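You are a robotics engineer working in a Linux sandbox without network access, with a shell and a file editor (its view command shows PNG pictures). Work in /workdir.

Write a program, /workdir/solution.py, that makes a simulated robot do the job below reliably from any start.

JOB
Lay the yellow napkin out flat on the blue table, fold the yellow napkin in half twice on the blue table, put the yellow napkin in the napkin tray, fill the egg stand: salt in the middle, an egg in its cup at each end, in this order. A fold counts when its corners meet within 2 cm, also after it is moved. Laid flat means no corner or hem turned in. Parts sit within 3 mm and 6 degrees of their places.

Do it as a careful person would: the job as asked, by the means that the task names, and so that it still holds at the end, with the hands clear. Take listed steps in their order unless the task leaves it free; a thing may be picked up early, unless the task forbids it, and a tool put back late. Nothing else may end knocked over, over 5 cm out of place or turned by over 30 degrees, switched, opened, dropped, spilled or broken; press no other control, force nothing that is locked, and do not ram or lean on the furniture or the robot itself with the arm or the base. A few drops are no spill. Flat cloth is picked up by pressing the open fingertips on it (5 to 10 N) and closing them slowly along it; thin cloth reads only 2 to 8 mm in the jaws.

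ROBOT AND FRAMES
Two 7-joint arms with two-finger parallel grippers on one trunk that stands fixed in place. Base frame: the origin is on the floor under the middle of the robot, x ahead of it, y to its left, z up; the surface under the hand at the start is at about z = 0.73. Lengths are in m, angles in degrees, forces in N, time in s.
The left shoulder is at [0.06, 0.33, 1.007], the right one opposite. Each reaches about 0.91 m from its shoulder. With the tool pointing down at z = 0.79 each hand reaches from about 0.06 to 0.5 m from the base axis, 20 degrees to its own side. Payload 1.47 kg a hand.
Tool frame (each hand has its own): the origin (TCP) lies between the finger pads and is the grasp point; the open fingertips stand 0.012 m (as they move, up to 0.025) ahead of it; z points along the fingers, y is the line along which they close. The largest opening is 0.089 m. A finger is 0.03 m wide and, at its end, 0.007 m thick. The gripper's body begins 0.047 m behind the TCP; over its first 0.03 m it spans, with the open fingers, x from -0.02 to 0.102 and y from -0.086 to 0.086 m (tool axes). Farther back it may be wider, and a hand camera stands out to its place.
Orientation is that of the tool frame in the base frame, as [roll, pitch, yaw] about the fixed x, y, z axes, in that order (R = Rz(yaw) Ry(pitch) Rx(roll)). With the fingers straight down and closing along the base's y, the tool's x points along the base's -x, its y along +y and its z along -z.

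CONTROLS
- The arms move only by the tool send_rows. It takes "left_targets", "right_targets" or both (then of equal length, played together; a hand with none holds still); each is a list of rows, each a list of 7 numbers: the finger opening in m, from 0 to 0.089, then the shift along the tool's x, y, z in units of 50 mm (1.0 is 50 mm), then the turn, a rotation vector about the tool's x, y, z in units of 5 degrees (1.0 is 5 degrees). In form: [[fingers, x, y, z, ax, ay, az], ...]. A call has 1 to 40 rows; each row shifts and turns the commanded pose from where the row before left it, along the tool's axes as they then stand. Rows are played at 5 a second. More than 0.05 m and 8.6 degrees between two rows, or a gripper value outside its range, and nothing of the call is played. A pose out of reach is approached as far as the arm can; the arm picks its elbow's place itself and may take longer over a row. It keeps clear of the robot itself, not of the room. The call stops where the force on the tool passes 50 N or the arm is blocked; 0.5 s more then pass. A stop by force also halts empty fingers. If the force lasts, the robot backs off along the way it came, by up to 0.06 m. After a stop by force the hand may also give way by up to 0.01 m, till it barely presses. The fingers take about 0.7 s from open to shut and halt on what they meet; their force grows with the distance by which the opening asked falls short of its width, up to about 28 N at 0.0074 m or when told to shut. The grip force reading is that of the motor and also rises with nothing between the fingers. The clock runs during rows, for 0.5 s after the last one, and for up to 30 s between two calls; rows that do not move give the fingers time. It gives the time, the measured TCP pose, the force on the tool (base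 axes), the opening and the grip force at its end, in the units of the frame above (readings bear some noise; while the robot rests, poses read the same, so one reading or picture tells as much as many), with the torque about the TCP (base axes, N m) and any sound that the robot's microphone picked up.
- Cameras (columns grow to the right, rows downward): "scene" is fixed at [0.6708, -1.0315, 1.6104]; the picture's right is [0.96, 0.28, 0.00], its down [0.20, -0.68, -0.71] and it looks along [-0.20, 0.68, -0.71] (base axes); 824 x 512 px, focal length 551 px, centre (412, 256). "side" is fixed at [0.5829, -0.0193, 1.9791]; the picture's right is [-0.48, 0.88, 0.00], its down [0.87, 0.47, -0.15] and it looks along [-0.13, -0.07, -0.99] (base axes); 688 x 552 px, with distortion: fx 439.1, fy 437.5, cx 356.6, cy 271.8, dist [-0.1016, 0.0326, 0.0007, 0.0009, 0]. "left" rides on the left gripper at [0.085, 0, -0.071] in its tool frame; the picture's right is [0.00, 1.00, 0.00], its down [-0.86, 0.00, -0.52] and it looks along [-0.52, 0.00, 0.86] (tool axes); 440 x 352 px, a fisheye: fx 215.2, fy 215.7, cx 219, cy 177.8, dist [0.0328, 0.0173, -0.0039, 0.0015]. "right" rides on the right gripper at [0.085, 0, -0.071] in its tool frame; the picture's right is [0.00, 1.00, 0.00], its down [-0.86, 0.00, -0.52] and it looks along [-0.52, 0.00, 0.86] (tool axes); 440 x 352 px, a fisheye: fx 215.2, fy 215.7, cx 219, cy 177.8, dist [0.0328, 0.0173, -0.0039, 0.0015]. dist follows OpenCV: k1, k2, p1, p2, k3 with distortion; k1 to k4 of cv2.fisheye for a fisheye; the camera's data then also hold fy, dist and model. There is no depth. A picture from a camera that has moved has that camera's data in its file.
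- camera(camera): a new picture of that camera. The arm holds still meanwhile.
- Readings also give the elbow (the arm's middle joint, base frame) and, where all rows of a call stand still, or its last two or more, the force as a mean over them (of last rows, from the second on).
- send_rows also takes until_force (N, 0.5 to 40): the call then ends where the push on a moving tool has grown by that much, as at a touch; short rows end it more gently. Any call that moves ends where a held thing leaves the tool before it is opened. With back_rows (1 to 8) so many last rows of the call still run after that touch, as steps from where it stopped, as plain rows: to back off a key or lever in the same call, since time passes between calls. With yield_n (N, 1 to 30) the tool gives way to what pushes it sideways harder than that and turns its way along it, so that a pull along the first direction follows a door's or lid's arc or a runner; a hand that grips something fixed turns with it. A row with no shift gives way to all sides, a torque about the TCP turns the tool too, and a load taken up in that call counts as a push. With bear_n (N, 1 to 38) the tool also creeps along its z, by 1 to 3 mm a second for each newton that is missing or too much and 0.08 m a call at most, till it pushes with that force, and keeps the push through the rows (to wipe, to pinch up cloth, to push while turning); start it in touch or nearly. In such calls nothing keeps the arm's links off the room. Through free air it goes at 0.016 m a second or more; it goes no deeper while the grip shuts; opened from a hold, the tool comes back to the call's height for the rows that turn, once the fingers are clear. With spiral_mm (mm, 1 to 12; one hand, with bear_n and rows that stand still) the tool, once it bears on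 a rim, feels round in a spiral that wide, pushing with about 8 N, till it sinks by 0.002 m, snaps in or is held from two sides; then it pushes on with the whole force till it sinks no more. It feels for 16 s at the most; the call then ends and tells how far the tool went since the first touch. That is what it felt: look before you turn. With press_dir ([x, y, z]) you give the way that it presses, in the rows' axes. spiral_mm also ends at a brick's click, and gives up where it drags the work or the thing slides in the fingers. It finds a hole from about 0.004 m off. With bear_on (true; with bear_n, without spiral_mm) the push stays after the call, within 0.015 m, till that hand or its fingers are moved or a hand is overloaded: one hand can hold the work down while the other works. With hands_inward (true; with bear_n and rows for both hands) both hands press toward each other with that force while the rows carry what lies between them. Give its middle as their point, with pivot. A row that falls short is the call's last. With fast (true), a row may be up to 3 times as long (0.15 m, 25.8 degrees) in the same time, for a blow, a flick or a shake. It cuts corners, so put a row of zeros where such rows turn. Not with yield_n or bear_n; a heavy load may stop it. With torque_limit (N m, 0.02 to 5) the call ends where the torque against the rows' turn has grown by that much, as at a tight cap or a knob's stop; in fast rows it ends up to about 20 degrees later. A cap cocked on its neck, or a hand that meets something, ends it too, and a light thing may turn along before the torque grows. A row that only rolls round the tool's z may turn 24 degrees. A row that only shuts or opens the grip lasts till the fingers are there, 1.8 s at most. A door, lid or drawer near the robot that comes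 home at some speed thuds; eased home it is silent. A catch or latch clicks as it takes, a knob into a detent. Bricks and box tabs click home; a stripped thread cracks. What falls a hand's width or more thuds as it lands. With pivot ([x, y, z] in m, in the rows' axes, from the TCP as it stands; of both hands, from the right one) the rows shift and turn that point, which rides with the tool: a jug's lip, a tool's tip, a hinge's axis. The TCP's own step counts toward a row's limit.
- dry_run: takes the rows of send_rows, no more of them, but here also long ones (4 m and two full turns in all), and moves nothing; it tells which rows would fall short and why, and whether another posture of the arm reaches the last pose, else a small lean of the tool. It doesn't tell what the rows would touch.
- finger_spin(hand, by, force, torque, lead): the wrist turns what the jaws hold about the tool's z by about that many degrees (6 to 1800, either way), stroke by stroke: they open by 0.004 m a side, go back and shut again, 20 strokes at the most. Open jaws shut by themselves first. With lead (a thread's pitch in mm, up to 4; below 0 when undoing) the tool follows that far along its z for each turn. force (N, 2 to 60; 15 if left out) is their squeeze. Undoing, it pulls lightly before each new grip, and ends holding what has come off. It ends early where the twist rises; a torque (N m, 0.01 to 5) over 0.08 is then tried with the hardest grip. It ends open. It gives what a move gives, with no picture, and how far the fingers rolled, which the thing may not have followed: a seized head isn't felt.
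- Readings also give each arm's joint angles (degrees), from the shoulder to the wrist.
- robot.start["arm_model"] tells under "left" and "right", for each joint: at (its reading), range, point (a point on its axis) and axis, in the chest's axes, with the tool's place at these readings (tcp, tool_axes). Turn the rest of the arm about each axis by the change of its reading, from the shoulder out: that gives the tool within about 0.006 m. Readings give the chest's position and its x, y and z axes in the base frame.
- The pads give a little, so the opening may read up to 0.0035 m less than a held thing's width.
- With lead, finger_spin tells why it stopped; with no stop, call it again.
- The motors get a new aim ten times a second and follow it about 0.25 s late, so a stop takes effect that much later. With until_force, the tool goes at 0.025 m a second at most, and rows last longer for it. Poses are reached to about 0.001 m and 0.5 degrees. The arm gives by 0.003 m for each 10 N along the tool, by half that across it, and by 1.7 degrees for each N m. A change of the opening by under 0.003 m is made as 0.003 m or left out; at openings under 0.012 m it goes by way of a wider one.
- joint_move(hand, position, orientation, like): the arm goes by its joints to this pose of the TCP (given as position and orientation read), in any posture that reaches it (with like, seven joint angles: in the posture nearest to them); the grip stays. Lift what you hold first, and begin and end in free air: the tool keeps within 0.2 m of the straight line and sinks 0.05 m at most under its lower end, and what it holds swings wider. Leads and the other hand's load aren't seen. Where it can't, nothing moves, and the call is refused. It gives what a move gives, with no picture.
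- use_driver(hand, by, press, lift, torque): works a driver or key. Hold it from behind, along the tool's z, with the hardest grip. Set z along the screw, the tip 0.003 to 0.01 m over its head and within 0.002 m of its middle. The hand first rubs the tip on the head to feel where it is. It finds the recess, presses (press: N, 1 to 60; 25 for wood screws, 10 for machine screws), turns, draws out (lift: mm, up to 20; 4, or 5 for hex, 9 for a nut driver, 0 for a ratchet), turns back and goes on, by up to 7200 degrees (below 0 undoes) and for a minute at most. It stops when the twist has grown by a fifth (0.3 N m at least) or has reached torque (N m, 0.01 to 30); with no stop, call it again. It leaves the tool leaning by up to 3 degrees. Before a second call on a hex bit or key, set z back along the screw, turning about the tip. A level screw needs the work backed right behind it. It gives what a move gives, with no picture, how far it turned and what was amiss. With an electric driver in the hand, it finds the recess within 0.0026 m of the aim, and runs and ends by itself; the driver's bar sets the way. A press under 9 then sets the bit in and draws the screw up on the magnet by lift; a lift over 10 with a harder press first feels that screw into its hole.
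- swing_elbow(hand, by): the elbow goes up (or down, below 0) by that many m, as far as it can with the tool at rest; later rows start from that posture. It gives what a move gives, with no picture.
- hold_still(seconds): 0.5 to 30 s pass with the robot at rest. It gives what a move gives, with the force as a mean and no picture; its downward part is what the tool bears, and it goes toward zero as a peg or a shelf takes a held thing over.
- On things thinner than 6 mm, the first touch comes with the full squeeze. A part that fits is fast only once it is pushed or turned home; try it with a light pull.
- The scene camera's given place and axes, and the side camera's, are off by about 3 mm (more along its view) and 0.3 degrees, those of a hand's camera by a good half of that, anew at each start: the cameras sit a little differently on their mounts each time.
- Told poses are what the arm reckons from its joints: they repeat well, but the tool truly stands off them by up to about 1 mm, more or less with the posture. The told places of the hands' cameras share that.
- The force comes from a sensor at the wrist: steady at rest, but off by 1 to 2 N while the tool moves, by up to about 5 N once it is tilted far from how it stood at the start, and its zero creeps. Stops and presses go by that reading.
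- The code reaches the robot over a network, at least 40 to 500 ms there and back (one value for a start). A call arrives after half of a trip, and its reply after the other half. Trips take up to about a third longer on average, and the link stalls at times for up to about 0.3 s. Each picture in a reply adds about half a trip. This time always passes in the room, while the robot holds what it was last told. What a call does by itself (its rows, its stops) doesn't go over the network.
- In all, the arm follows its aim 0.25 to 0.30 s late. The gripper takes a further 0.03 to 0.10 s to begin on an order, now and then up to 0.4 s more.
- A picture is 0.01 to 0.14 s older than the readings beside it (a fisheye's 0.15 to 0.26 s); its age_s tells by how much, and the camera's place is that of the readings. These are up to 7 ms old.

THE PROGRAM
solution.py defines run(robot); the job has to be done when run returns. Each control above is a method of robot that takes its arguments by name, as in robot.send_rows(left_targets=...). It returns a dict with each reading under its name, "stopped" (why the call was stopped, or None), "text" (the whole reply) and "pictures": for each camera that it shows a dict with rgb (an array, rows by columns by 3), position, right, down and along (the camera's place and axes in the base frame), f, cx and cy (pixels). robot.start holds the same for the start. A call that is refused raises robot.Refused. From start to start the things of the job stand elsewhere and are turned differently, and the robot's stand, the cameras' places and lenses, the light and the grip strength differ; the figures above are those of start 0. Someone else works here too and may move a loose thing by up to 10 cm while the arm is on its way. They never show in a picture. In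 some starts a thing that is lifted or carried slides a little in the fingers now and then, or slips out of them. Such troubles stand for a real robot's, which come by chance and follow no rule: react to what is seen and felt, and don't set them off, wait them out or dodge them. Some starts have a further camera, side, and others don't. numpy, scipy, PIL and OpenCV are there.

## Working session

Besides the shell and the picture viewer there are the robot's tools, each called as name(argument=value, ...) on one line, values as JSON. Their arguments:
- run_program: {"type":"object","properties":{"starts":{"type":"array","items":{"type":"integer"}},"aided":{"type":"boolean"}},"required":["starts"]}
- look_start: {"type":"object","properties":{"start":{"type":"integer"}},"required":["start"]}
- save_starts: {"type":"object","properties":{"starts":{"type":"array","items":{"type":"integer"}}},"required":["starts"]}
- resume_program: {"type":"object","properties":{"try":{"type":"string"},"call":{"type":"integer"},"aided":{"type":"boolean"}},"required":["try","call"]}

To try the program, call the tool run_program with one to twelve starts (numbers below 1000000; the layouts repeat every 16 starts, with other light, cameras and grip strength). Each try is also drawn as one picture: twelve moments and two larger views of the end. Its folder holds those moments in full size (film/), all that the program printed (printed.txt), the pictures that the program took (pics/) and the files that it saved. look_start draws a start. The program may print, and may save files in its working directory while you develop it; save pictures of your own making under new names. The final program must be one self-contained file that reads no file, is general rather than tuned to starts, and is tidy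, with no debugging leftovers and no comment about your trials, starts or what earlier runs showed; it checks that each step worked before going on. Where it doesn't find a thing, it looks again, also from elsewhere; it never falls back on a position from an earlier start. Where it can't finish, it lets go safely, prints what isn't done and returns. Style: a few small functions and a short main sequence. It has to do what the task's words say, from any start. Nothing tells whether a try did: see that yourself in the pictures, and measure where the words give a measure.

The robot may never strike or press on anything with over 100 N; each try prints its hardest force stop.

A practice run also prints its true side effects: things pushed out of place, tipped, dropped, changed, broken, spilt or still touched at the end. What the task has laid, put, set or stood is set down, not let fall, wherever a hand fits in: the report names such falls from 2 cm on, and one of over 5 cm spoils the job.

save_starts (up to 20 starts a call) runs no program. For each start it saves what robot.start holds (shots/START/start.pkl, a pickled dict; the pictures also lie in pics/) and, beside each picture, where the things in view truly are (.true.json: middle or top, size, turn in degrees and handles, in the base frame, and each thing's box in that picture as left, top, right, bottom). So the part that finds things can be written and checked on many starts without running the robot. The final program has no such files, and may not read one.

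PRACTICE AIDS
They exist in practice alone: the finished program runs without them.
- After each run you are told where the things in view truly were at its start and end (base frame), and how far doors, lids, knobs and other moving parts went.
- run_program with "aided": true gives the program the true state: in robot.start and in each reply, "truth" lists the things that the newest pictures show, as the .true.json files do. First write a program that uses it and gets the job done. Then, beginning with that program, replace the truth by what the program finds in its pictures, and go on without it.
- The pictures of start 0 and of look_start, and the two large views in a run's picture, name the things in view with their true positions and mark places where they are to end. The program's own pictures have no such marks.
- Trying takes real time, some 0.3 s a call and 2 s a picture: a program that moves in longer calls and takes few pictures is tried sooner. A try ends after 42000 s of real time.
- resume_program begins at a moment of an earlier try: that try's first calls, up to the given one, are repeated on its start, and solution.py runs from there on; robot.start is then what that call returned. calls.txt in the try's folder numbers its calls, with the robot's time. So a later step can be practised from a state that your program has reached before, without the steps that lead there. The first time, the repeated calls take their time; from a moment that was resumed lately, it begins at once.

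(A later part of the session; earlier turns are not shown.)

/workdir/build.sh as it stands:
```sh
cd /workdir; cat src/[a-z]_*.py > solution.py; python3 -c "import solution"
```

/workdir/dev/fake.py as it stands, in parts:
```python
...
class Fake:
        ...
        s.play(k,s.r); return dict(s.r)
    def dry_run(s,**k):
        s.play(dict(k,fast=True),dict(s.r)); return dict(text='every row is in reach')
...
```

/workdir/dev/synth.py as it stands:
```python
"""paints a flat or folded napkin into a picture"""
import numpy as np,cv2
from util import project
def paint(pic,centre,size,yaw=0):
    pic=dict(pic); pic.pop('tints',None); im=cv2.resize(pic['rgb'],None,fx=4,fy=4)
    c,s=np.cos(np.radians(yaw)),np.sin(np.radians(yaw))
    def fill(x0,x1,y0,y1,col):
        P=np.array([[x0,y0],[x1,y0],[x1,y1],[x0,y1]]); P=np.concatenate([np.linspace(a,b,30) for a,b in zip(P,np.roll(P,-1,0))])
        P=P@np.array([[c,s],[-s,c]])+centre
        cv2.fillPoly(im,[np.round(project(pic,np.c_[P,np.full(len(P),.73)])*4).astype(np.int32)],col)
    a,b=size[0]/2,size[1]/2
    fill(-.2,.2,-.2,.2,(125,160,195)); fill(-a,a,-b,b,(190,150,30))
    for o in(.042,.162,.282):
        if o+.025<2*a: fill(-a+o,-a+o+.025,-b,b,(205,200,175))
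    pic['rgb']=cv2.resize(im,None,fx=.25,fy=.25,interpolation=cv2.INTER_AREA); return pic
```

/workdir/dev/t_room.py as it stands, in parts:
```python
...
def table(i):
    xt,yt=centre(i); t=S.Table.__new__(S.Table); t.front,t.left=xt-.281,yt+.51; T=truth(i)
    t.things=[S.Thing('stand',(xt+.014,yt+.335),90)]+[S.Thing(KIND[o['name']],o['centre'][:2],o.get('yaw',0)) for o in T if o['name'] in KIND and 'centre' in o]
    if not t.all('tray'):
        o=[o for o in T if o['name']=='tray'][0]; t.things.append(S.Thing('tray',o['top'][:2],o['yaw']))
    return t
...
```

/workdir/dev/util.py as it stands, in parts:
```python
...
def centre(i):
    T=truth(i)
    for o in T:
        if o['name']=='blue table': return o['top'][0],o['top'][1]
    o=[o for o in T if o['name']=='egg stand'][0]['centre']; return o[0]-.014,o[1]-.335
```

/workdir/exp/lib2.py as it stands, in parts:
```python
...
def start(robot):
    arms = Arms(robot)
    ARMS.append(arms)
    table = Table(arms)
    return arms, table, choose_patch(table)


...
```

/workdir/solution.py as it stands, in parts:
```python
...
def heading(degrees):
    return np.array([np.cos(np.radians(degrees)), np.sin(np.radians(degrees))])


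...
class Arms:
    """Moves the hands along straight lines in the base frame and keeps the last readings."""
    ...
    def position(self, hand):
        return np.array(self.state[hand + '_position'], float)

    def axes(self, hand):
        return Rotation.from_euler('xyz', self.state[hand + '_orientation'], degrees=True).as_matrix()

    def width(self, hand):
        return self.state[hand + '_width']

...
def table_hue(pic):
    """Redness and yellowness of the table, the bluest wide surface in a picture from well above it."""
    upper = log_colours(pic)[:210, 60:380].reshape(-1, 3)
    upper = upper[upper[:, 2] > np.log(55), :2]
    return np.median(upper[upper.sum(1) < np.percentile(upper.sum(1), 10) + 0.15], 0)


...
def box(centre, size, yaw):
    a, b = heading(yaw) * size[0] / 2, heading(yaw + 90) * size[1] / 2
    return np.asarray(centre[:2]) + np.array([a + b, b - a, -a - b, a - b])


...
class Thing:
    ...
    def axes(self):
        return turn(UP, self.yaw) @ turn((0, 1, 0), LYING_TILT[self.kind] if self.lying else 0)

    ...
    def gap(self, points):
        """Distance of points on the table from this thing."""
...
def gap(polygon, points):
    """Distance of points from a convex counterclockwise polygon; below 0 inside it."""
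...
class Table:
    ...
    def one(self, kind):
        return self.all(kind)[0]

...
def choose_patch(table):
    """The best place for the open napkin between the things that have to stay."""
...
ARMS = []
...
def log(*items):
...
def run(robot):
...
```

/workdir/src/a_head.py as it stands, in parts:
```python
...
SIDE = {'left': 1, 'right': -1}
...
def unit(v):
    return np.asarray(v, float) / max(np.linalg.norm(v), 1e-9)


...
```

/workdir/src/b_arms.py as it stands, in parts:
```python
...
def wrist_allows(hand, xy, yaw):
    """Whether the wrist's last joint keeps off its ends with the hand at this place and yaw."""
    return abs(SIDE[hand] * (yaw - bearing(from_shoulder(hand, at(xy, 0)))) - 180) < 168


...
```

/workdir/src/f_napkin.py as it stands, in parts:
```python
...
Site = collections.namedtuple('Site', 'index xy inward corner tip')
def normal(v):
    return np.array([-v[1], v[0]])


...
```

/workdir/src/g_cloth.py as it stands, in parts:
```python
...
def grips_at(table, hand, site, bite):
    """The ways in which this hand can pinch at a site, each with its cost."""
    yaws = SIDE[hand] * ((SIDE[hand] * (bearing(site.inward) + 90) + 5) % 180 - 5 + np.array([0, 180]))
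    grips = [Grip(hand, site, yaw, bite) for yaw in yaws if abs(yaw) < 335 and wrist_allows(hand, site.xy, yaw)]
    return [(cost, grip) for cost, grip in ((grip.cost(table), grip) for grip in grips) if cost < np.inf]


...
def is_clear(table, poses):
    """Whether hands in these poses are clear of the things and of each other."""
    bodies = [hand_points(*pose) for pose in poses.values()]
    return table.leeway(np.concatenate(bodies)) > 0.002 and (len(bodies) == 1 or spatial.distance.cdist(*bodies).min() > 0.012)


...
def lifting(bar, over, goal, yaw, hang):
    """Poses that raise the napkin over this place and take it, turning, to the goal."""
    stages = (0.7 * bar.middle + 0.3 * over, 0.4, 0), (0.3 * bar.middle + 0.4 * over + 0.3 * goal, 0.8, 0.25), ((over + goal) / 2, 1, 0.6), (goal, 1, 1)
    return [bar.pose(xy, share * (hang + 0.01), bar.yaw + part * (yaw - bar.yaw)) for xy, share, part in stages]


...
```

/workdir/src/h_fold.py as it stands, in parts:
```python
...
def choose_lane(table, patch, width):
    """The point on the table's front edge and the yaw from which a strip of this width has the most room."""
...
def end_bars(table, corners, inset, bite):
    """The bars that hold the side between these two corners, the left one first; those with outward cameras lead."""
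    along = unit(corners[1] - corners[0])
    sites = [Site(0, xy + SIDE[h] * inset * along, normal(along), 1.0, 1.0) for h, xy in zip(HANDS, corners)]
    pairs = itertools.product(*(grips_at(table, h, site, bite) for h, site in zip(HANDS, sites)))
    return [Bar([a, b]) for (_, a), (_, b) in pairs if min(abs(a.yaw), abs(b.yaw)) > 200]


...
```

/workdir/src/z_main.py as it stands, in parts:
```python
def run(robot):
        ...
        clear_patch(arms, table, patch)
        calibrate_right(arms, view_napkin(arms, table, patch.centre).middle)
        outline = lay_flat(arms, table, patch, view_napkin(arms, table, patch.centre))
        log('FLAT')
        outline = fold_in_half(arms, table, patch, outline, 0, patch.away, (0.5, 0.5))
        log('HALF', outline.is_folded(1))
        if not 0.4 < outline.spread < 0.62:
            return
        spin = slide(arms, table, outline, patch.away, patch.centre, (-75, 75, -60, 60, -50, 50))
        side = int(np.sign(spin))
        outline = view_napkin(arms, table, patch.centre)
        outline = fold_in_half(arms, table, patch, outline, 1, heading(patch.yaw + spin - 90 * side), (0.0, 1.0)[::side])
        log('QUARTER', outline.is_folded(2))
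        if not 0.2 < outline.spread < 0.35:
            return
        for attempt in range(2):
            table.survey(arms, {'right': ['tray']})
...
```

```bash
cd /workdir; cat dev/t_room.py | head -30; cat > dev/t_flow.py <<'EOF'
"""napkin flow offline on painted rectangles, for layouts given as args"""
import sys,os,time,glob,traceback
sys.path[:0]=['/workdir','/workdir/dev']
os.makedirs('/tmp/fk',exist_ok=True); os.chdir('/tmp/fk')
import numpy as np,cv2
from fake import Fake
from util import load
from synth import paint
import solution as S, t_room
S.peek=S.shot=S.truth=S.mark=S.note=lambda *a:0
S.calibrate=S.clear_patch=lambda *a:0
lay,slide,fold,stow=S.lay,S.slide,S.fold,S.stow
for i in map(int,sys.argv[1:]):
    os.system('rm -f /tmp/fk/*'); S.ARMS.clear()
    robot=Fake(i,[]); tab=t_room.table(i); patch=S.choose_patch(tab)
    tab.things=[t for t in tab.things if t.kind in S.BLOCKS or S.gap(patch.corners,t.xy)>.06]; tab.survey=lambda *a:0
    N=dict(c=patch.centre.copy(),size=[.31,.33],yaw=patch.yaw,mode='')
    def picture(self,hand):
        base=dict(robot.start['pictures'][hand]); A=self.axes(hand)
        base.update(position=self.position(hand)+A@[.085,0,-.071],right=A@[0,1,0],down=A@[-.856,0,-.517],along=A@[-.517,0,.856],rgb=np.full((352,440,3),(125,160,195),np.uint8))
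        base['hue']=S.table_hue(base); p=paint(base,N['c'],N['size'],N['yaw']); self.state['pictures']={hand:p}; return p
    S.Arms.picture=picture
    def mylay(arms,legs):
        lay(arms,legs)
        if N['mode']=='': N.update(size=[.33,.33],c=patch.centre.copy())
        if N['mode']=='stow': N.update(c=tab.one('tray').xy,yaw=tab.one('tray').yaw)
    def myslide(arms,table,o,way,centre,spins):
        s=slide(arms,table,o,way,centre,spins); N.update(c=centre.copy(),yaw=N['yaw']+s)
        N['c'][0]+=max(0,table.front+.02-S.box(N['c'],N['size'],N['yaw'])[:,0].min()); return s
    doubling=getattr(S,'_d',S.doubling); S._d=doubling
    def mydoubling(bar,edge,yaw,out):
        end,legs=doubling(bar,edge,yaw,out); N['next']=dict(c=end+.0825*S.heading(yaw),size=[.165,.33 if bar.span>.2 else .165],yaw=yaw); return end,legs
    S.doubling=mydoubling
    nc=getattr(S,'_n',S.near_corners); S._n=nc
    def mync(arms,e,w,width):
        if arms.width('left')<.01: N.update(N['next'])
        return nc(arms,e,w,width)
    S.near_corners=mync
    S.fold=lambda *a:(N.update(mode='fold'),fold(*a))[1]
    S.stow=lambda *a:(N.update(mode='stow'),stow(*a))[1]
    S.lay,S.slide=mylay,myslide
    T=S.Table; S.Table=lambda arms:tab
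    t=time.time(); S.run(robot); S.Table=T
    print('== layout',i,round(time.time()-t,1),'s',flush=True)
    os.system("grep -E '%s' log.txt | cut -c1-%d"%(os.environ.get('G','BAR|FOLD|SLIDE|STOW|File|HALF|QUARTER|TRAY'),int(os.environ.get('W',200))))
EOF
sed -i 's/    def dry_run(s,\*\*k):/    def joint_move(s,**k): return dict(s.r)\n    def dry_run(s,**k):/' dev/fake.py
G='^' python3 dev/t_flow.py 0 | grep -v WOUND
```

```text
import sys
sys.path[:0]=['/workdir','/workdir/dev']
import numpy as np,cv2,solution as S
from util import truth,centre,sheet
KIND={'egg cup':'cup','boiled egg':'egg','salt shaker':'salt','pulp egg holder':'holder','napkin tray':'tray'}
def table(i):
    xt,yt=centre(i); t=S.Table.__new__(S.Table); t.front,t.left=xt-.281,yt+.51; T=truth(i)
    t.things=[S.Thing('stand',(xt+.014,yt+.335),90)]+[S.Thing(KIND[o['name']],o['centre'][:2],o.get('yaw',0)) for o in T if o['name'] in KIND and 'centre' in o]
    if not t.all('tray'):
        o=[o for o in T if o['name']=='tray'][0]; t.things.append(S.Thing('tray',o['top'][:2],o['yaw']))
    return t
if __name__=='__main__':
    ims=[]
    for i in range(16):
        t=table(i); p=S.choose_patch(t); blocks=[b for b in t.things if b.kind in S.BLOCKS]
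        def room(a,l):
            pts=np.array([p.point(a*(.165-k),l*.165) for k in(0,.03)])
            for d in np.arange(0,.1,.001):
                if min(b.gap(pts+l*d*p.left).min() for b in blocks)<0: break
            return int(d*1000)
        print(i,'front %.2f'%t.front,np.round(p.centre,3),p.yaw,'NL FL NR FR',[room(a,l) for l in(1,-1) for a in(-1,1)],'min',{b.kind:int(1000*b.gap(S.resample(p.corners)).min()) for b in blocks})
        im=np.full((240,420,3),255,np.uint8); px=lambda q:np.round(np.c_[(t.left-q[:,1])*400+6,(t.front+.57-q[:,0])*400+4]).astype(np.int32)
        cv2.polylines(im,[px(S.box(t.spot(.281,.51),(.562,1.02),0))],True,(0,0,0)); cv2.polylines(im,[px(p.corners)],True,(200,160,0),2)
        for b in t.things: cv2.polylines(im,[px(S.box(b.xy,S.BLOCKS[b.kind],b.yaw) if b.kind in S.BLOCKS else b.xy+S.RADIUS[b.kind]*S.CIRCLE)],True,(0,0,200))
        cv2.putText(im,f'{i} f={t.front:.2f}',(10,22),0,.5,(0,0,0)); ims.append(im)
    sheet(ims,4,'/workdir/v/m.jpg')
== layout 0 2.9 s
   0.0 PATCH [0.455, -0.19] 0 front 0.270 tray [0.43, -0.536] -84.000 {'height': 0.005, 'lean': 0, 'inset': 0.015, 'bite': 0.034}
   9.2 lens right [4.5, -0.25, 0.0] 0.999
  10.6 BAR 6.441 whole toward 0 0.299 [1.0, 1.0] facing 1.000 {1: 8, 2: 23}
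  19.8 pinch [('l', [0.325, -0.04], 90, [0.0, 0.0]), ('r', [0.325, -0.339], -90, [0.0, 0.0])] [0.002, 0.002] [0.002, 0.002]
  23.2 stretched 0.299 [0.002, 0.002]
  27.6 tips [[0.315, -0.0403, 0.735], [0.315, -0.3397, 0.735]] [0.002, 0.002]
  33.2 FLAT
  35.0 corners [0.2908, -0.025] [0.2899, -0.355] expected [[0.2888, -0.024], [0.2899, -0.355]]
  35.0 FOLD {'height': 0.005, 'lean': 0, 'inset': 0.015, 'bite': 0.034} inset 0.015 out 0.040 lane [0.27, -0.19] 0 span 0.300
  41.4 pinch [('l', [0.317, -0.04], 270, [0.0, 0.0]), ('r', [0.316, -0.34], -270, [0.0, 0.0])] [0.002, 0.002] [0.002, 0.002]
  49.8 corners [0.305, -0.025] [0.305, -0.355] expected [[0.305, -0.025], [0.305, -0.355]]
  49.8 aim [0.316, -0.19] 0.000 0.011
  51.6 tips [[0.316, -0.04, 0.735], [0.316, -0.34, 0.735]] [0.002, 0.002]
  56.2 HALF True
  56.2 SLIDE -75 [0.0837, -0.0003]
  70.2 SLIDE -15.018 [-0.0054, -0.0004]
  82.8 corners [0.3004, -0.108] [0.2996, -0.272] expected [[0.2994, -0.107], [0.2996, -0.272]]
  82.8 FOLD {'height': 0.005, 'lean': 0, 'inset': 0.015, 'bite': 0.034} inset 0.015 out 0.040 lane [0.27, -0.19] 0 span 0.134
  89.4 pinch [('l', [0.334, -0.123], 270, [0.0, 0.0]), ('r', [0.334, -0.257], -270, [0.0, 0.0])] [0.002, 0.002] [0.002, 0.002]
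  97.6 corners [0.305, -0.108] [0.305, -0.272] expected [[0.305, -0.108], [0.305, -0.272]]
  97.6 aim [0.317, -0.19] 0.000 0.012
  99.4 tips [[0.317, -0.123, 0.735], [0.317, -0.257, 0.735]] [0.002, 0.002]
 104.0 QUARTER True
 104.0 STOW tray [0.43, -0.536] -84.000 turn -77.773 final 51.310
 108.0 unmoved 0.975
 115.0 pinch [('r', [0.44, -0.243], -135, [0.0, 0.0])] [0.002] [0.002]
 122.6 tips [[0.3767, -0.6018, 0.743]] [0.002]
 128.6 IN TRAY -0.039
```

```bash
cd /workdir; python3 - <<'EOF'
import sys
sys.path[:0]=['/workdir','/workdir/dev']
import numpy as np, solution as S, t_room
t=t_room.table(0); p=S.choose_patch(t); t.things=[x for x in t.things if x.kind in S.BLOCKS]
c=S.box((0.47,-.19),(.33,.165),15)[1:3]; print(c)
for h,xy in zip(S.HANDS,c):
    al=S.unit(c[1]-c[0]); s=S.Site(0,xy+S.SIDE[h]*.015*al,S.normal(al),1,1); print([(k,g.yaw) for k,g in S.grips_at(t,h,s,.034)])
bar=S.end_bars(t,c,.015,.034)[0]; lane=S.choose_lane(t,p,.165)
end,legs=S.doubling(bar,*lane,.04)
for l in S.lifting(bar,np.array([.47,-.19]),lane[0],lane[1],.3)+legs: print(S.is_clear(t,l))
EOF
grep -n "def facing" -r src
```

```text
[[ 0.28926967 -0.15301626]
 [ 0.33197481 -0.31239402]]
[(np.float64(0.0), np.float64(105.0))]
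[(np.float64(0.0), np.float64(-75.0)), (np.float64(0.0), np.float64(-255.0))]
src/g_cloth.py:179:def facing(bar):
src/f_napkin.py:102:    def facing(self, way):Traceback (most recent call last):
  File "<stdin>", line 8, in <module>
IndexError: list index out of range
```

```bash
cd /workdir; sed -i 's/- 180) < 168/- 180) < 173/' src/b_arms.py; sed -i 's/(-75, 75, -60, 60, -50, 50)/(-85, -75, 75, -60, 60)/' src/z_main.py; sed -i 's/def facing(bar)/def cloth_ahead(bar)/; s/facing(bar)/cloth_ahead(bar)/g' src/g_cloth.py; sh build.sh; W=130 G='FOLD|SLIDE|STOW|File|TRAY' python3 dev/t_flow.py 0 1 2 3 4 5 6 7 8 9 10 11 12 13 14 15 | sed "s/{.*}//"
```

```text
== layout 0 2.8 s
  35.0 FOLD  inset 0.015 out 0.040 lane [0.27, -0.19] 0 span 0.300
  56.2 SLIDE -85 [0.0746, -0.0003]
  72.4 FOLD  inset 0.015 out 0.040 lane [0.27, -0.19] 0 span 0.134
  93.6 STOW tray [0.43, -0.536] -84.000 turn -77.773 final 51.310
 118.2 IN TRAY -0.039
== layout 1 3.0 s
  35.4 FOLD  inset 0.015 out 0.040 lane [0.37, -0.135] 0 span 0.300
  56.4 SLIDE -85 [0.0746, -0.0003]
  72.6 FOLD  inset 0.015 out 0.040 lane [0.37, -0.135] 0 span 0.134
  94.0 STOW tray [0.56, -0.497] -75.000 turn -72.645 final 47.438
 118.8 IN TRAY -0.039
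== layout 2 3.0 s
  35.0 FOLD  inset 0.009 out 0.040 lane [0.32, -0.07] 0 span 0.312
  57.2 SLIDE -85 [0.0778, -0.0005]
  73.4 FOLD  inset 0.009 out 0.040 lane [0.32, -0.07] 0 span 0.146
  96.2 STOW tray [0.604, -0.388] -91.000 turn -6.117 final 40.071
 121.8 IN TRAY -0.039
== layout 3 3.2 s
  35.0 FOLD  inset 0.009 out 0.040 lane [0.32, -0.18] 0 span 0.312
  57.0 SLIDE -85 [0.0778, -0.0005]
  73.4 FOLD  inset 0.009 out 0.040 lane [0.32, -0.18] 0 span 0.146
  95.6 STOW tray [0.605, -0.518] -95.000 turn -8.574 final 41.620
 121.4 IN TRAY -0.039
== layout 4 2.9 s
  35.6 FOLD  inset 0.009 out 0.040 lane [0.42, -0.105] 0 span 0.312
  56.8 SLIDE -85 [0.0746, -0.0003]
  73.0 FOLD  inset 0.009 out 0.040 lane [0.42, -0.105] 0 span 0.146
  94.6 STOW tray [0.714, -0.423] -76.000 turn -46.651 final 74.432
 118.6 IN TRAY -0.039
== layout 5 2.9 s
  35.8 FOLD  inset 0.009 out 0.040 lane [0.27, -0.025] 0 span 0.312
  57.0 SLIDE -85 [0.1079, -0.0205]
  73.6 FOLD  inset 0.009 out 0.040 lane [0.27, -0.045] 0 span 0.146
  95.0 STOW tray [0.452, -0.367] -117.000 turn -31.149 final 41.046
 119.8 IN TRAY -0.039
== layout 6 2.6 s
  35.4 FOLD  inset 0.015 out 0.040 lane [0.37, -0.075] 0 span 0.300
  57.6 SLIDE -85 [0.0877, -0.0205]
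  74.2 FOLD  inset 0.015 out 0.040 lane [0.37, -0.095] 0 span 0.134
  96.6 STOW tray [0.561, -0.405] -103.000 turn -16.390 final 41.724
 121.4 IN TRAY -0.039
== layout 7 2.9 s
  35.2 FOLD  inset 0.015 out 0.040 lane [0.37, -0.12] 0 span 0.300
  57.2 SLIDE -85 [0.0746, -0.0003]
  73.4 FOLD  inset 0.015 out 0.040 lane [0.37, -0.12] 0 span 0.134
  96.0 STOW tray [0.677, -0.481] -117.000 turn -25.908 final 46.175
 120.2 IN TRAY -0.039
== layout 8 3.0 s
  35.0 FOLD  inset 0.009 out 0.040 lane [0.27, -0.035] 0 span 0.312
  56.2 SLIDE -85 [0.0746, -0.0003]
  72.4 FOLD  inset 0.009 out 0.040 lane [0.27, -0.035] 0 span 0.146
  93.6 STOW tray [0.56, -0.363] -90.000 turn -5.164 final 39.919
 119.2 IN TRAY -0.039
== layout 9 2.9 s
  35.0 FOLD  inset 0.015 out 0.040 lane [0.32, -0.06] 4 span 0.300
  56.4 SLIDE -85 [0.0688, -0.0094]
  72.8 FOLD  inset 0.015 out 0.040 lane [0.32, -0.06] 0 span 0.135
  94.4 STOW tray [0.574, -0.366] -89.000 turn 0.818 final 44.901
 119.4 IN TRAY -0.039
== layout 10 2.9 s
  35.2 FOLD  inset 0.015 out 0.040 lane [0.37, -0.18] 0 span 0.300
  56.2 SLIDE -85 [0.0748, -0.0055]
  72.4 FOLD  inset 0.015 out 0.040 lane [0.37, -0.185] 0 span 0.134
  93.4 STOW tray [0.63, -0.507] -95.000 turn -11.056 final 39.027
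 118.8 IN TRAY -0.039
== layout 11 3.1 s
  35.4 FOLD  inset 0.009 out 0.040 lane [0.37, -0.06] 0 span 0.312
  56.4 SLIDE -85 [0.0746, -0.0003]
  72.6 FOLD  inset 0.009 out 0.040 lane [0.37, -0.06] 0 span 0.146
  94.0 STOW tray [0.579, -0.403] -88.000 turn -4.757 final 38.326
 120.0 IN TRAY -0.039
== layout 12 2.2 s
  35.4 FOLD  inset 0.015 out 0.040 lane [0.42, 0.005] 4 span 0.300
  57.8 SLIDE -85 [0.0685, -0.0144]
  74.2 FOLD  inset 0.015 out 0.040 lane [0.42, 0.0] 0 span 0.135
  97.0 STOW tray [0.678, -0.331] -109.000 turn -19.988 final 44.095
 122.8 IN TRAY -0.039
== layout 13 2.3 s
  35.4 FOLD  inset 0.015 out 0.040 lane [0.37, -0.175] 0 span 0.300
  57.4 SLIDE -85 [0.0746, -0.0003]
  73.6 FOLD  inset 0.015 out 0.040 lane [0.37, -0.175] 0 span 0.134
  95.8 STOW tray [0.689, -0.506] -79.000 turn 11.508 final 45.591
 121.0 IN TRAY -0.039
== layout 14 2.2 s
  35.4 FOLD  inset 0.009 out 0.040 lane [0.37, -0.03] 0 span 0.312
  57.6 SLIDE -85 [0.0746, -0.0003]
  73.8 FOLD  inset 0.009 out 0.040 lane [0.37, -0.03] 0 span 0.146
  96.6 STOW tray [0.648, -0.396] -66.000 turn -59.535 final 51.548
 121.2 IN TRAY -0.039
== layout 15 2.4 s
  35.4 FOLD  inset 0.009 out 0.040 lane [0.37, -0.115] 0 span 0.312
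  57.4 SLIDE -85 [0.0746, -0.0003]
  73.6 FOLD  inset 0.009 out 0.040 lane [0.37, -0.115] 0 span 0.146
  96.2 STOW tray [0.654, -0.475] -124.000 turn -34.226 final 44.857
 120.4 IN TRAY -0.039
```

```bash
cd /workdir; ls; cat build.sh; wc -l src/*
```

```text
bak
build.sh
dev
exp
mont.py
pics
plot_layouts.py
runs
shots
solution.py
src
start0
v
x.sh
cd /workdir; cat src/[a-z]_*.py > solution.py; python3 -c "import solution"
   51 src/a_head.py
  133 src/b_arms.py
   98 src/c_vision.py
  216 src/d_things.py
  366 src/e_place.py
  179 src/f_napkin.py
  257 src/g_cloth.py
  185 src/h_fold.py
  114 src/y_debug.py
   36 src/z_main.py
 1635 total
```

```bash
cd /workdir; cat src/a_head.py src/b_arms.py src/c_vision.py
```

```text
"""Lays out, folds and stows the napkin, then fills the egg stand."""
import collections
import contextlib
import itertools

import cv2
import numpy as np
from scipy import ndimage, optimize, spatial
from scipy.spatial.transform import Rotation

HANDS = ('left', 'right')
SIDE = {'left': 1, 'right': -1}
TABLE = 0.73
OPEN = 0.089
TIPS = 0.026            # from the TCP to the tips of nearly shut fingers
CLOTH = 0.33            # the napkin's side
UP = np.array([0.0, 0.0, 1.0])


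class Failed(Exception):
    """A step that cannot be finished."""


def unit(v):
    return np.asarray(v, float) / max(np.linalg.norm(v), 1e-9)


def heading(degrees):
    return np.array([np.cos(np.radians(degrees)), np.sin(np.radians(degrees))])


def bearing(v):
    return np.degrees(np.arctan2(v[1], v[0]))


def wrapped(degrees):
    return (degrees + 180) % 360 - 180


def at(xy, z):
    return np.array([xy[0], xy[1], z])


def best(choices):
    """The (merit, choice) pair with the most merit."""
    return max(choices, key=lambda pair: pair[0])


def turn(axis, degrees):
    return Rotation.from_rotvec(unit(axis) * np.radians(degrees)).as_matrix()


# ---------------------------------------------------------------- arms

def down(yaw):
    """Fingers down; at yaw 0 they close along y and the camera is on the robot's side."""
    return turn(UP, yaw) @ np.diag([-1.0, 1.0, -1.0])


def from_shoulder(hand, p):
    return np.asarray(p) - [0.06, 0.33 * SIDE[hand], 1.007]


def in_reach(hand, p, axes):
    pointing = axes[..., 2]
    v = from_shoulder(hand, p) - 0.247 * pointing
    return np.hypot((v * pointing).sum(-1), np.linalg.norm(np.cross(v, pointing), axis=-1) - 0.076) < 0.622


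def reaching(hand, p, yaw, lean=np.eye(3)):
    """Fingers down, or with this lean, and leaning outward no more than the reach demands."""
    v = from_shoulder(hand, p)
    choices = Rotation.from_rotvec(np.outer(np.radians(range(0, 80, 2)), unit([v[1], -v[0], 0]))).as_matrix() @ lean @ down(yaw)
    return choices[np.argmax(np.r_[in_reach(hand, p, choices)[:-1], True])]


def wrist_allows(hand, xy, yaw):
    """Whether the wrist's last joint keeps off its ends with the hand at this place and yaw."""
    return abs(SIDE[hand] * (yaw - bearing(from_shoulder(hand, at(xy, 0)))) - 180) < 173


def pack(hand, p, axes, opening):
    """A pose as numbers to interpolate: position, lean (a rotation vector), the wrist's yaw, opening."""
    axis = np.cross(-UP, axes[:, 2])
    lean = unit(axis) * np.arctan2(np.linalg.norm(axis), -axes[2, 2])
    yaw = bearing(-(Rotation.from_rotvec(-lean).as_matrix() @ axes)[:, 0])
    return np.r_[p, lean, np.radians(SIDE[hand] * ((SIDE[hand] * yaw + 20) % 360 - 20)), opening]


def unpack(v):
    return v[:3], Rotation.from_rotvec(v[3:6]).as_matrix() @ down(np.degrees(v[6])), v[7]


def hand_points(p, axes, opening):
    """Points on the fingers, body and camera of a hand in this pose."""
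    fingers = [(x, side * (opening / 2 + out), z) for x in (-0.015, 0, 0.015) for side in (-1, 1)
               for out, z in ((0.007, TIPS), (0.015, 0), (0.03, -0.025), (0.042, -0.047))]
    body = [(x, y, -0.085) for x in (-0.035, 0, 0.035) for y in np.linspace(-0.06, 0.06, 5)]
    camera = [(x, y, z) for x, z in ((0.07, -0.06), (0.102, -0.047), (0.11, -0.085)) for y in (-0.025, 0, 0.025)]
    return p + np.array(fingers + body + camera) @ axes.T


class Arms:
    """Moves the hands along straight lines in the base frame and keeps the last readings."""

    def __init__(self, robot):
        self.robot = robot
        self.state = dict(robot.start)
        self.grip = {h: min(OPEN, self.state[h + '_width']) for h in HANDS}
        self.lens_offset = {h: np.zeros(3) for h in HANDS}
        self.hue = {}

    def position(self, hand):
        return np.array(self.state[hand + '_position'], float)

    def axes(self, hand):
        return Rotation.from_euler('xyz', self.state[hand + '_orientation'], degrees=True).as_matrix()

    def width(self, hand):
        return self.state[hand + '_width']

    def picture(self, hand):
        self.state.update(self.robot.camera(camera=hand))
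        pic = self.state['pictures'][hand]
        return dict(pic, position=pic['position'] + self.axes(hand) @ self.lens_offset[hand],
                    hue=self.hue.setdefault(hand, table_hue(pic)))

    def rows(self, legs, step, swing):
        now = {h: (self.position(h), self.axes(h), self.grip[h]) for h in HANDS if any(h in leg for leg in legs)}
        rows = {h: [] for h in now}
        for leg in legs:
            goal = {h: tuple(old if new is None else new for old, new in
                             itertools.zip_longest(now[h], leg.get(h, ()))) for h in now}
            ends = {h: (pack(h, *now[h]), pack(h, *goal[h])) for h in now}
            count = max([leg.get('rows', 1)] + [int(np.ceil(max(
                np.linalg.norm((b - a)[:3]) / leg.get('step', step),
                np.degrees(np.hypot(np.linalg.norm((b - a)[3:6]) * 1.3, (b - a)[6] * 1.05)) / swing))) for a, b in ends.values()])
            for h, (a, b) in ends.items():
                for p, axes, opening in map(unpack, np.linspace(a, b, count + 1)[1:]):
                    last_p, last_axes, _ = now[h]
                    twist = Rotation.from_matrix(last_axes.T @ axes).as_rotvec(degrees=True)
                    rows[h].append(np.r_[np.clip(opening, 0, OPEN), last_axes.T @ (p - last_p) / 0.05, twist / 5].tolist())
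                    now[h] = (p, axes, opening)
        return rows, {h: pose[0] for h, pose in now.items()}

    def move(self, *legs, step=0.048, **options):
        """Each leg maps hands to (position, axes, opening); None keeps a value. Returns what cut the move short."""
        rows, goals = self.rows(legs, step, 22 if options.get('fast') else 8)
        for i in range(0, len(next(iter(rows.values()))), 40):
            part = {h: r[i:i + 40] for h, r in rows.items()}
            self.state.update(self.robot.send_rows(**{h + '_targets': r for h, r in part.items()}, **options))
            if self.state['stopped']:
                log('STOP', self.state['stopped'])
                return self.state['stopped']
            self.grip.update({h: r[-1][0] for h, r in part.items()})
        if any(np.linalg.norm(self.position(h) - goal) > 0.015 for h, goal in goals.items()):
            log('SHORT', {h: np.round(self.position(h) - goal, 3).tolist() for h, goal in goals.items()}, repr([l for l in self.state['text'].split('\n') if 'short' in l]))
            return 'out of reach'

    def travel(self, *legs):
        """A quick move through free air that comes to rest after each leg."""
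        return self.move(*(part for leg in legs for part in (leg, {})), {}, step=0.09, fast=True)

    def can(self, *legs):
        rows, _ = self.rows(legs, 0.09, 22)
        text = self.robot.dry_run(**{h + '_targets': r[:40] for h, r in rows.items()})['text']
        if 'fall short' in text:
            log('CANNOT', text)
        return 'fall short' not in text

    def settle(self, poses):
        """Takes empty hands to these poses high over the table, by the joints if an arm has wound itself up."""
        self.travel(poses)
        for hand in [*poses] * 2:
            p, axes, _ = poses[hand]
            inward = -SIDE[hand] * bearing(from_shoulder(hand, p))
            like = [inward, 0, 0, 110, 0, 70, inward - 180 + SIDE[hand] * np.degrees(pack(hand, p, axes, 0)[6])]
            strain = np.abs(np.subtract(self.state[hand + '_joint angles'], like))[[0, 2, 3, 6]].max()
            if strain > 85 or np.linalg.norm(self.position(hand) - p) > 0.015:
                log('WOUND', hand, np.round(self.state[hand + '_joint angles']), np.round(like), self.position(hand) - p)
                with contextlib.suppress(self.robot.Refused):
                    angles = Rotation.from_matrix(axes).as_euler('xyz', degrees=True)
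                    self.state.update(self.robot.joint_move(hand=hand, position=list(p), orientation=list(angles), like=like))
                    log('UNWOUND', hand, np.round(self.state[hand + '_joint angles']))

# ---------------------------------------------------------------- pictures

def project(pic, points):
    """Pixel (column, row) of base-frame points in a hand camera's fisheye picture."""
    v = np.asarray(points, float) - pic['position']
    x, y, z = v @ pic['right'], v @ pic['down'], v @ pic['along']
    r = np.maximum(np.hypot(x, y), 1e-9)
    angle = np.arctan2(r, z)
    scale = angle * np.polyval([*pic['dist'][::-1], 1], angle ** 2) / r
    return np.stack([pic['cx'] + pic['f'] * scale * x, pic['cy'] + pic['fy'] * scale * y], -1) - 0.5


def log_colours(pic):
    r, g, b = np.log(cv2.GaussianBlur(pic['rgb'].astype(np.float32), (0, 0), 0.6) + 4).transpose(2, 0, 1)
    return np.dstack([r - g, g - b, g])


def table_hue(pic):
    """Redness and yellowness of the table, the bluest wide surface in a picture from well above it."""
    upper = log_colours(pic)[:210, 60:380].reshape(-1, 3)
    upper = upper[upper[:, 2] > np.log(55), :2]
    return np.median(upper[upper.sum(1) < np.percentile(upper.sum(1), 10) + 0.15], 0)


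def tints(pic):
    """Per pixel, against the table's blue: redness, yellowness and brightness (log ratios)."""
    colours = log_colours(pic)
    upper = colours[:210, 60:380].reshape(-1, 3)
    off = np.abs(upper[:, :2] - pic['hue']).sum(1) + (upper[:, 2] < np.log(55))
    return colours - np.r_[pic['hue'], np.median(upper[off <= max(0.08, np.percentile(off, 3)), 2])].astype(np.float32)


class Overhead:
    """A picture laid onto a level plane: rows run along x, columns along y."""

    def __init__(self, pic, centre, half, z=TABLE, cell=0.001):
        self.cell, self.origin, self.z, self.lens = cell, np.asarray(centre[:2]) - half, z, pic['position']
        self.pic = pic  # debug
        count = np.round(2 * np.broadcast_to(half, 2) / cell).astype(int)
        self.xy = self.origin + cell * np.moveaxis(np.indices(count), 0, -1)
        self.uv = project(pic, np.dstack([self.xy, np.full(count, z)])).astype(np.float32)
        self.red, self.yellow, self.light = cv2.remap(tints(pic), self.uv, None, cv2.INTER_LINEAR,
                                                      borderValue=(0, 0, -9)).transpose(2, 0, 1)

    def sample(self, image, xy):
        return ndimage.map_coordinates(image, np.moveaxis((xy - self.origin) / self.cell, -1, 0), order=1)

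    def silhouette(self, points):
        """The polygon, counterclockwise, that a convex body covers in this view."""
        rays = points - self.lens
        flat = (self.lens + rays * (self.z - self.lens[2]) / rays[:, 2:])[:, :2]
        return flat[cv2.convexHull(flat.astype(np.float32), returnPoints=False)[:, 0]]

    def covered(self, polygon, margin=0.0):
        mask = np.zeros(self.red.shape, np.uint8)
        cv2.fillPoly(mask, [np.round((polygon - self.origin) / self.cell).astype(np.int32)[:, ::-1]], 1)
        return morph(mask, cv2.MORPH_DILATE, round(margin / self.cell))


def disc(radius):
    return cv2.getStructuringElement(cv2.MORPH_ELLIPSE, (2 * radius + 1,) * 2)


def morph(mask, operation, radius):
    return cv2.morphologyEx(mask.astype(np.uint8), operation, disc(radius)) > 0


def napkin_mask(view):
    yellow = morph((view.yellow > 0.42) & (view.yellow > 1.6 * view.red) & (view.light > -1.2), cv2.MORPH_OPEN, 2)
    wood = morph((view.red > 0.33) & (view.yellow < 1.35 * view.red), cv2.MORPH_OPEN, 4)
    pale = (view.red + view.yellow > 0.25) & (view.light > -0.7) & ~morph(wood, cv2.MORPH_DILATE, 3)
    rim = view.red + view.yellow > 0.45 * cv2.dilate(view.red + view.yellow, disc(3))
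    mask = morph(yellow | (pale & rim & morph(yellow, cv2.MORPH_DILATE, 16)), cv2.MORPH_CLOSE, 2)
    labels, count = ndimage.label(morph(mask, cv2.MORPH_OPEN, 1))
    if count == 0:
        return mask
    return ndimage.binary_fill_holes(labels == 1 + np.argmax(ndimage.sum(yellow, labels, range(1, count + 1))))


def trace(view, mask):
    """The mask's outline in the base frame, counterclockwise, a point every millimetre."""
    ring = max(cv2.findContours(mask.astype(np.uint8), cv2.RETR_EXTERNAL, cv2.CHAIN_APPROX_NONE)[0], key=len)
    ring = ndimage.gaussian_filter1d(view.origin + view.cell * ring[:, 0, ::-1], 1.2, axis=0, mode='wrap')
    ring = ring if cv2.contourArea(ring.astype(np.float32), True) > 0 else ring[::-1]
    return resample(ring)


def resample(polygon, count=None):
    """Evenly spaced points round a polygon: so many, or one every millimetre."""
    closed = np.r_[polygon, polygon[:1]]
    way = np.r_[0, np.cumsum(np.linalg.norm(np.diff(closed, axis=0), axis=1))]
    stops = np.linspace(0, way[-1], count or max(3, round(way[-1] / 0.001)), endpoint=False)
    return np.stack([np.interp(stops, way, closed[:, k]) for k in (0, 1)], 1)


def cross(a, b):
    return a[..., 0] * b[..., 1] - a[..., 1] * b[..., 0]
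```

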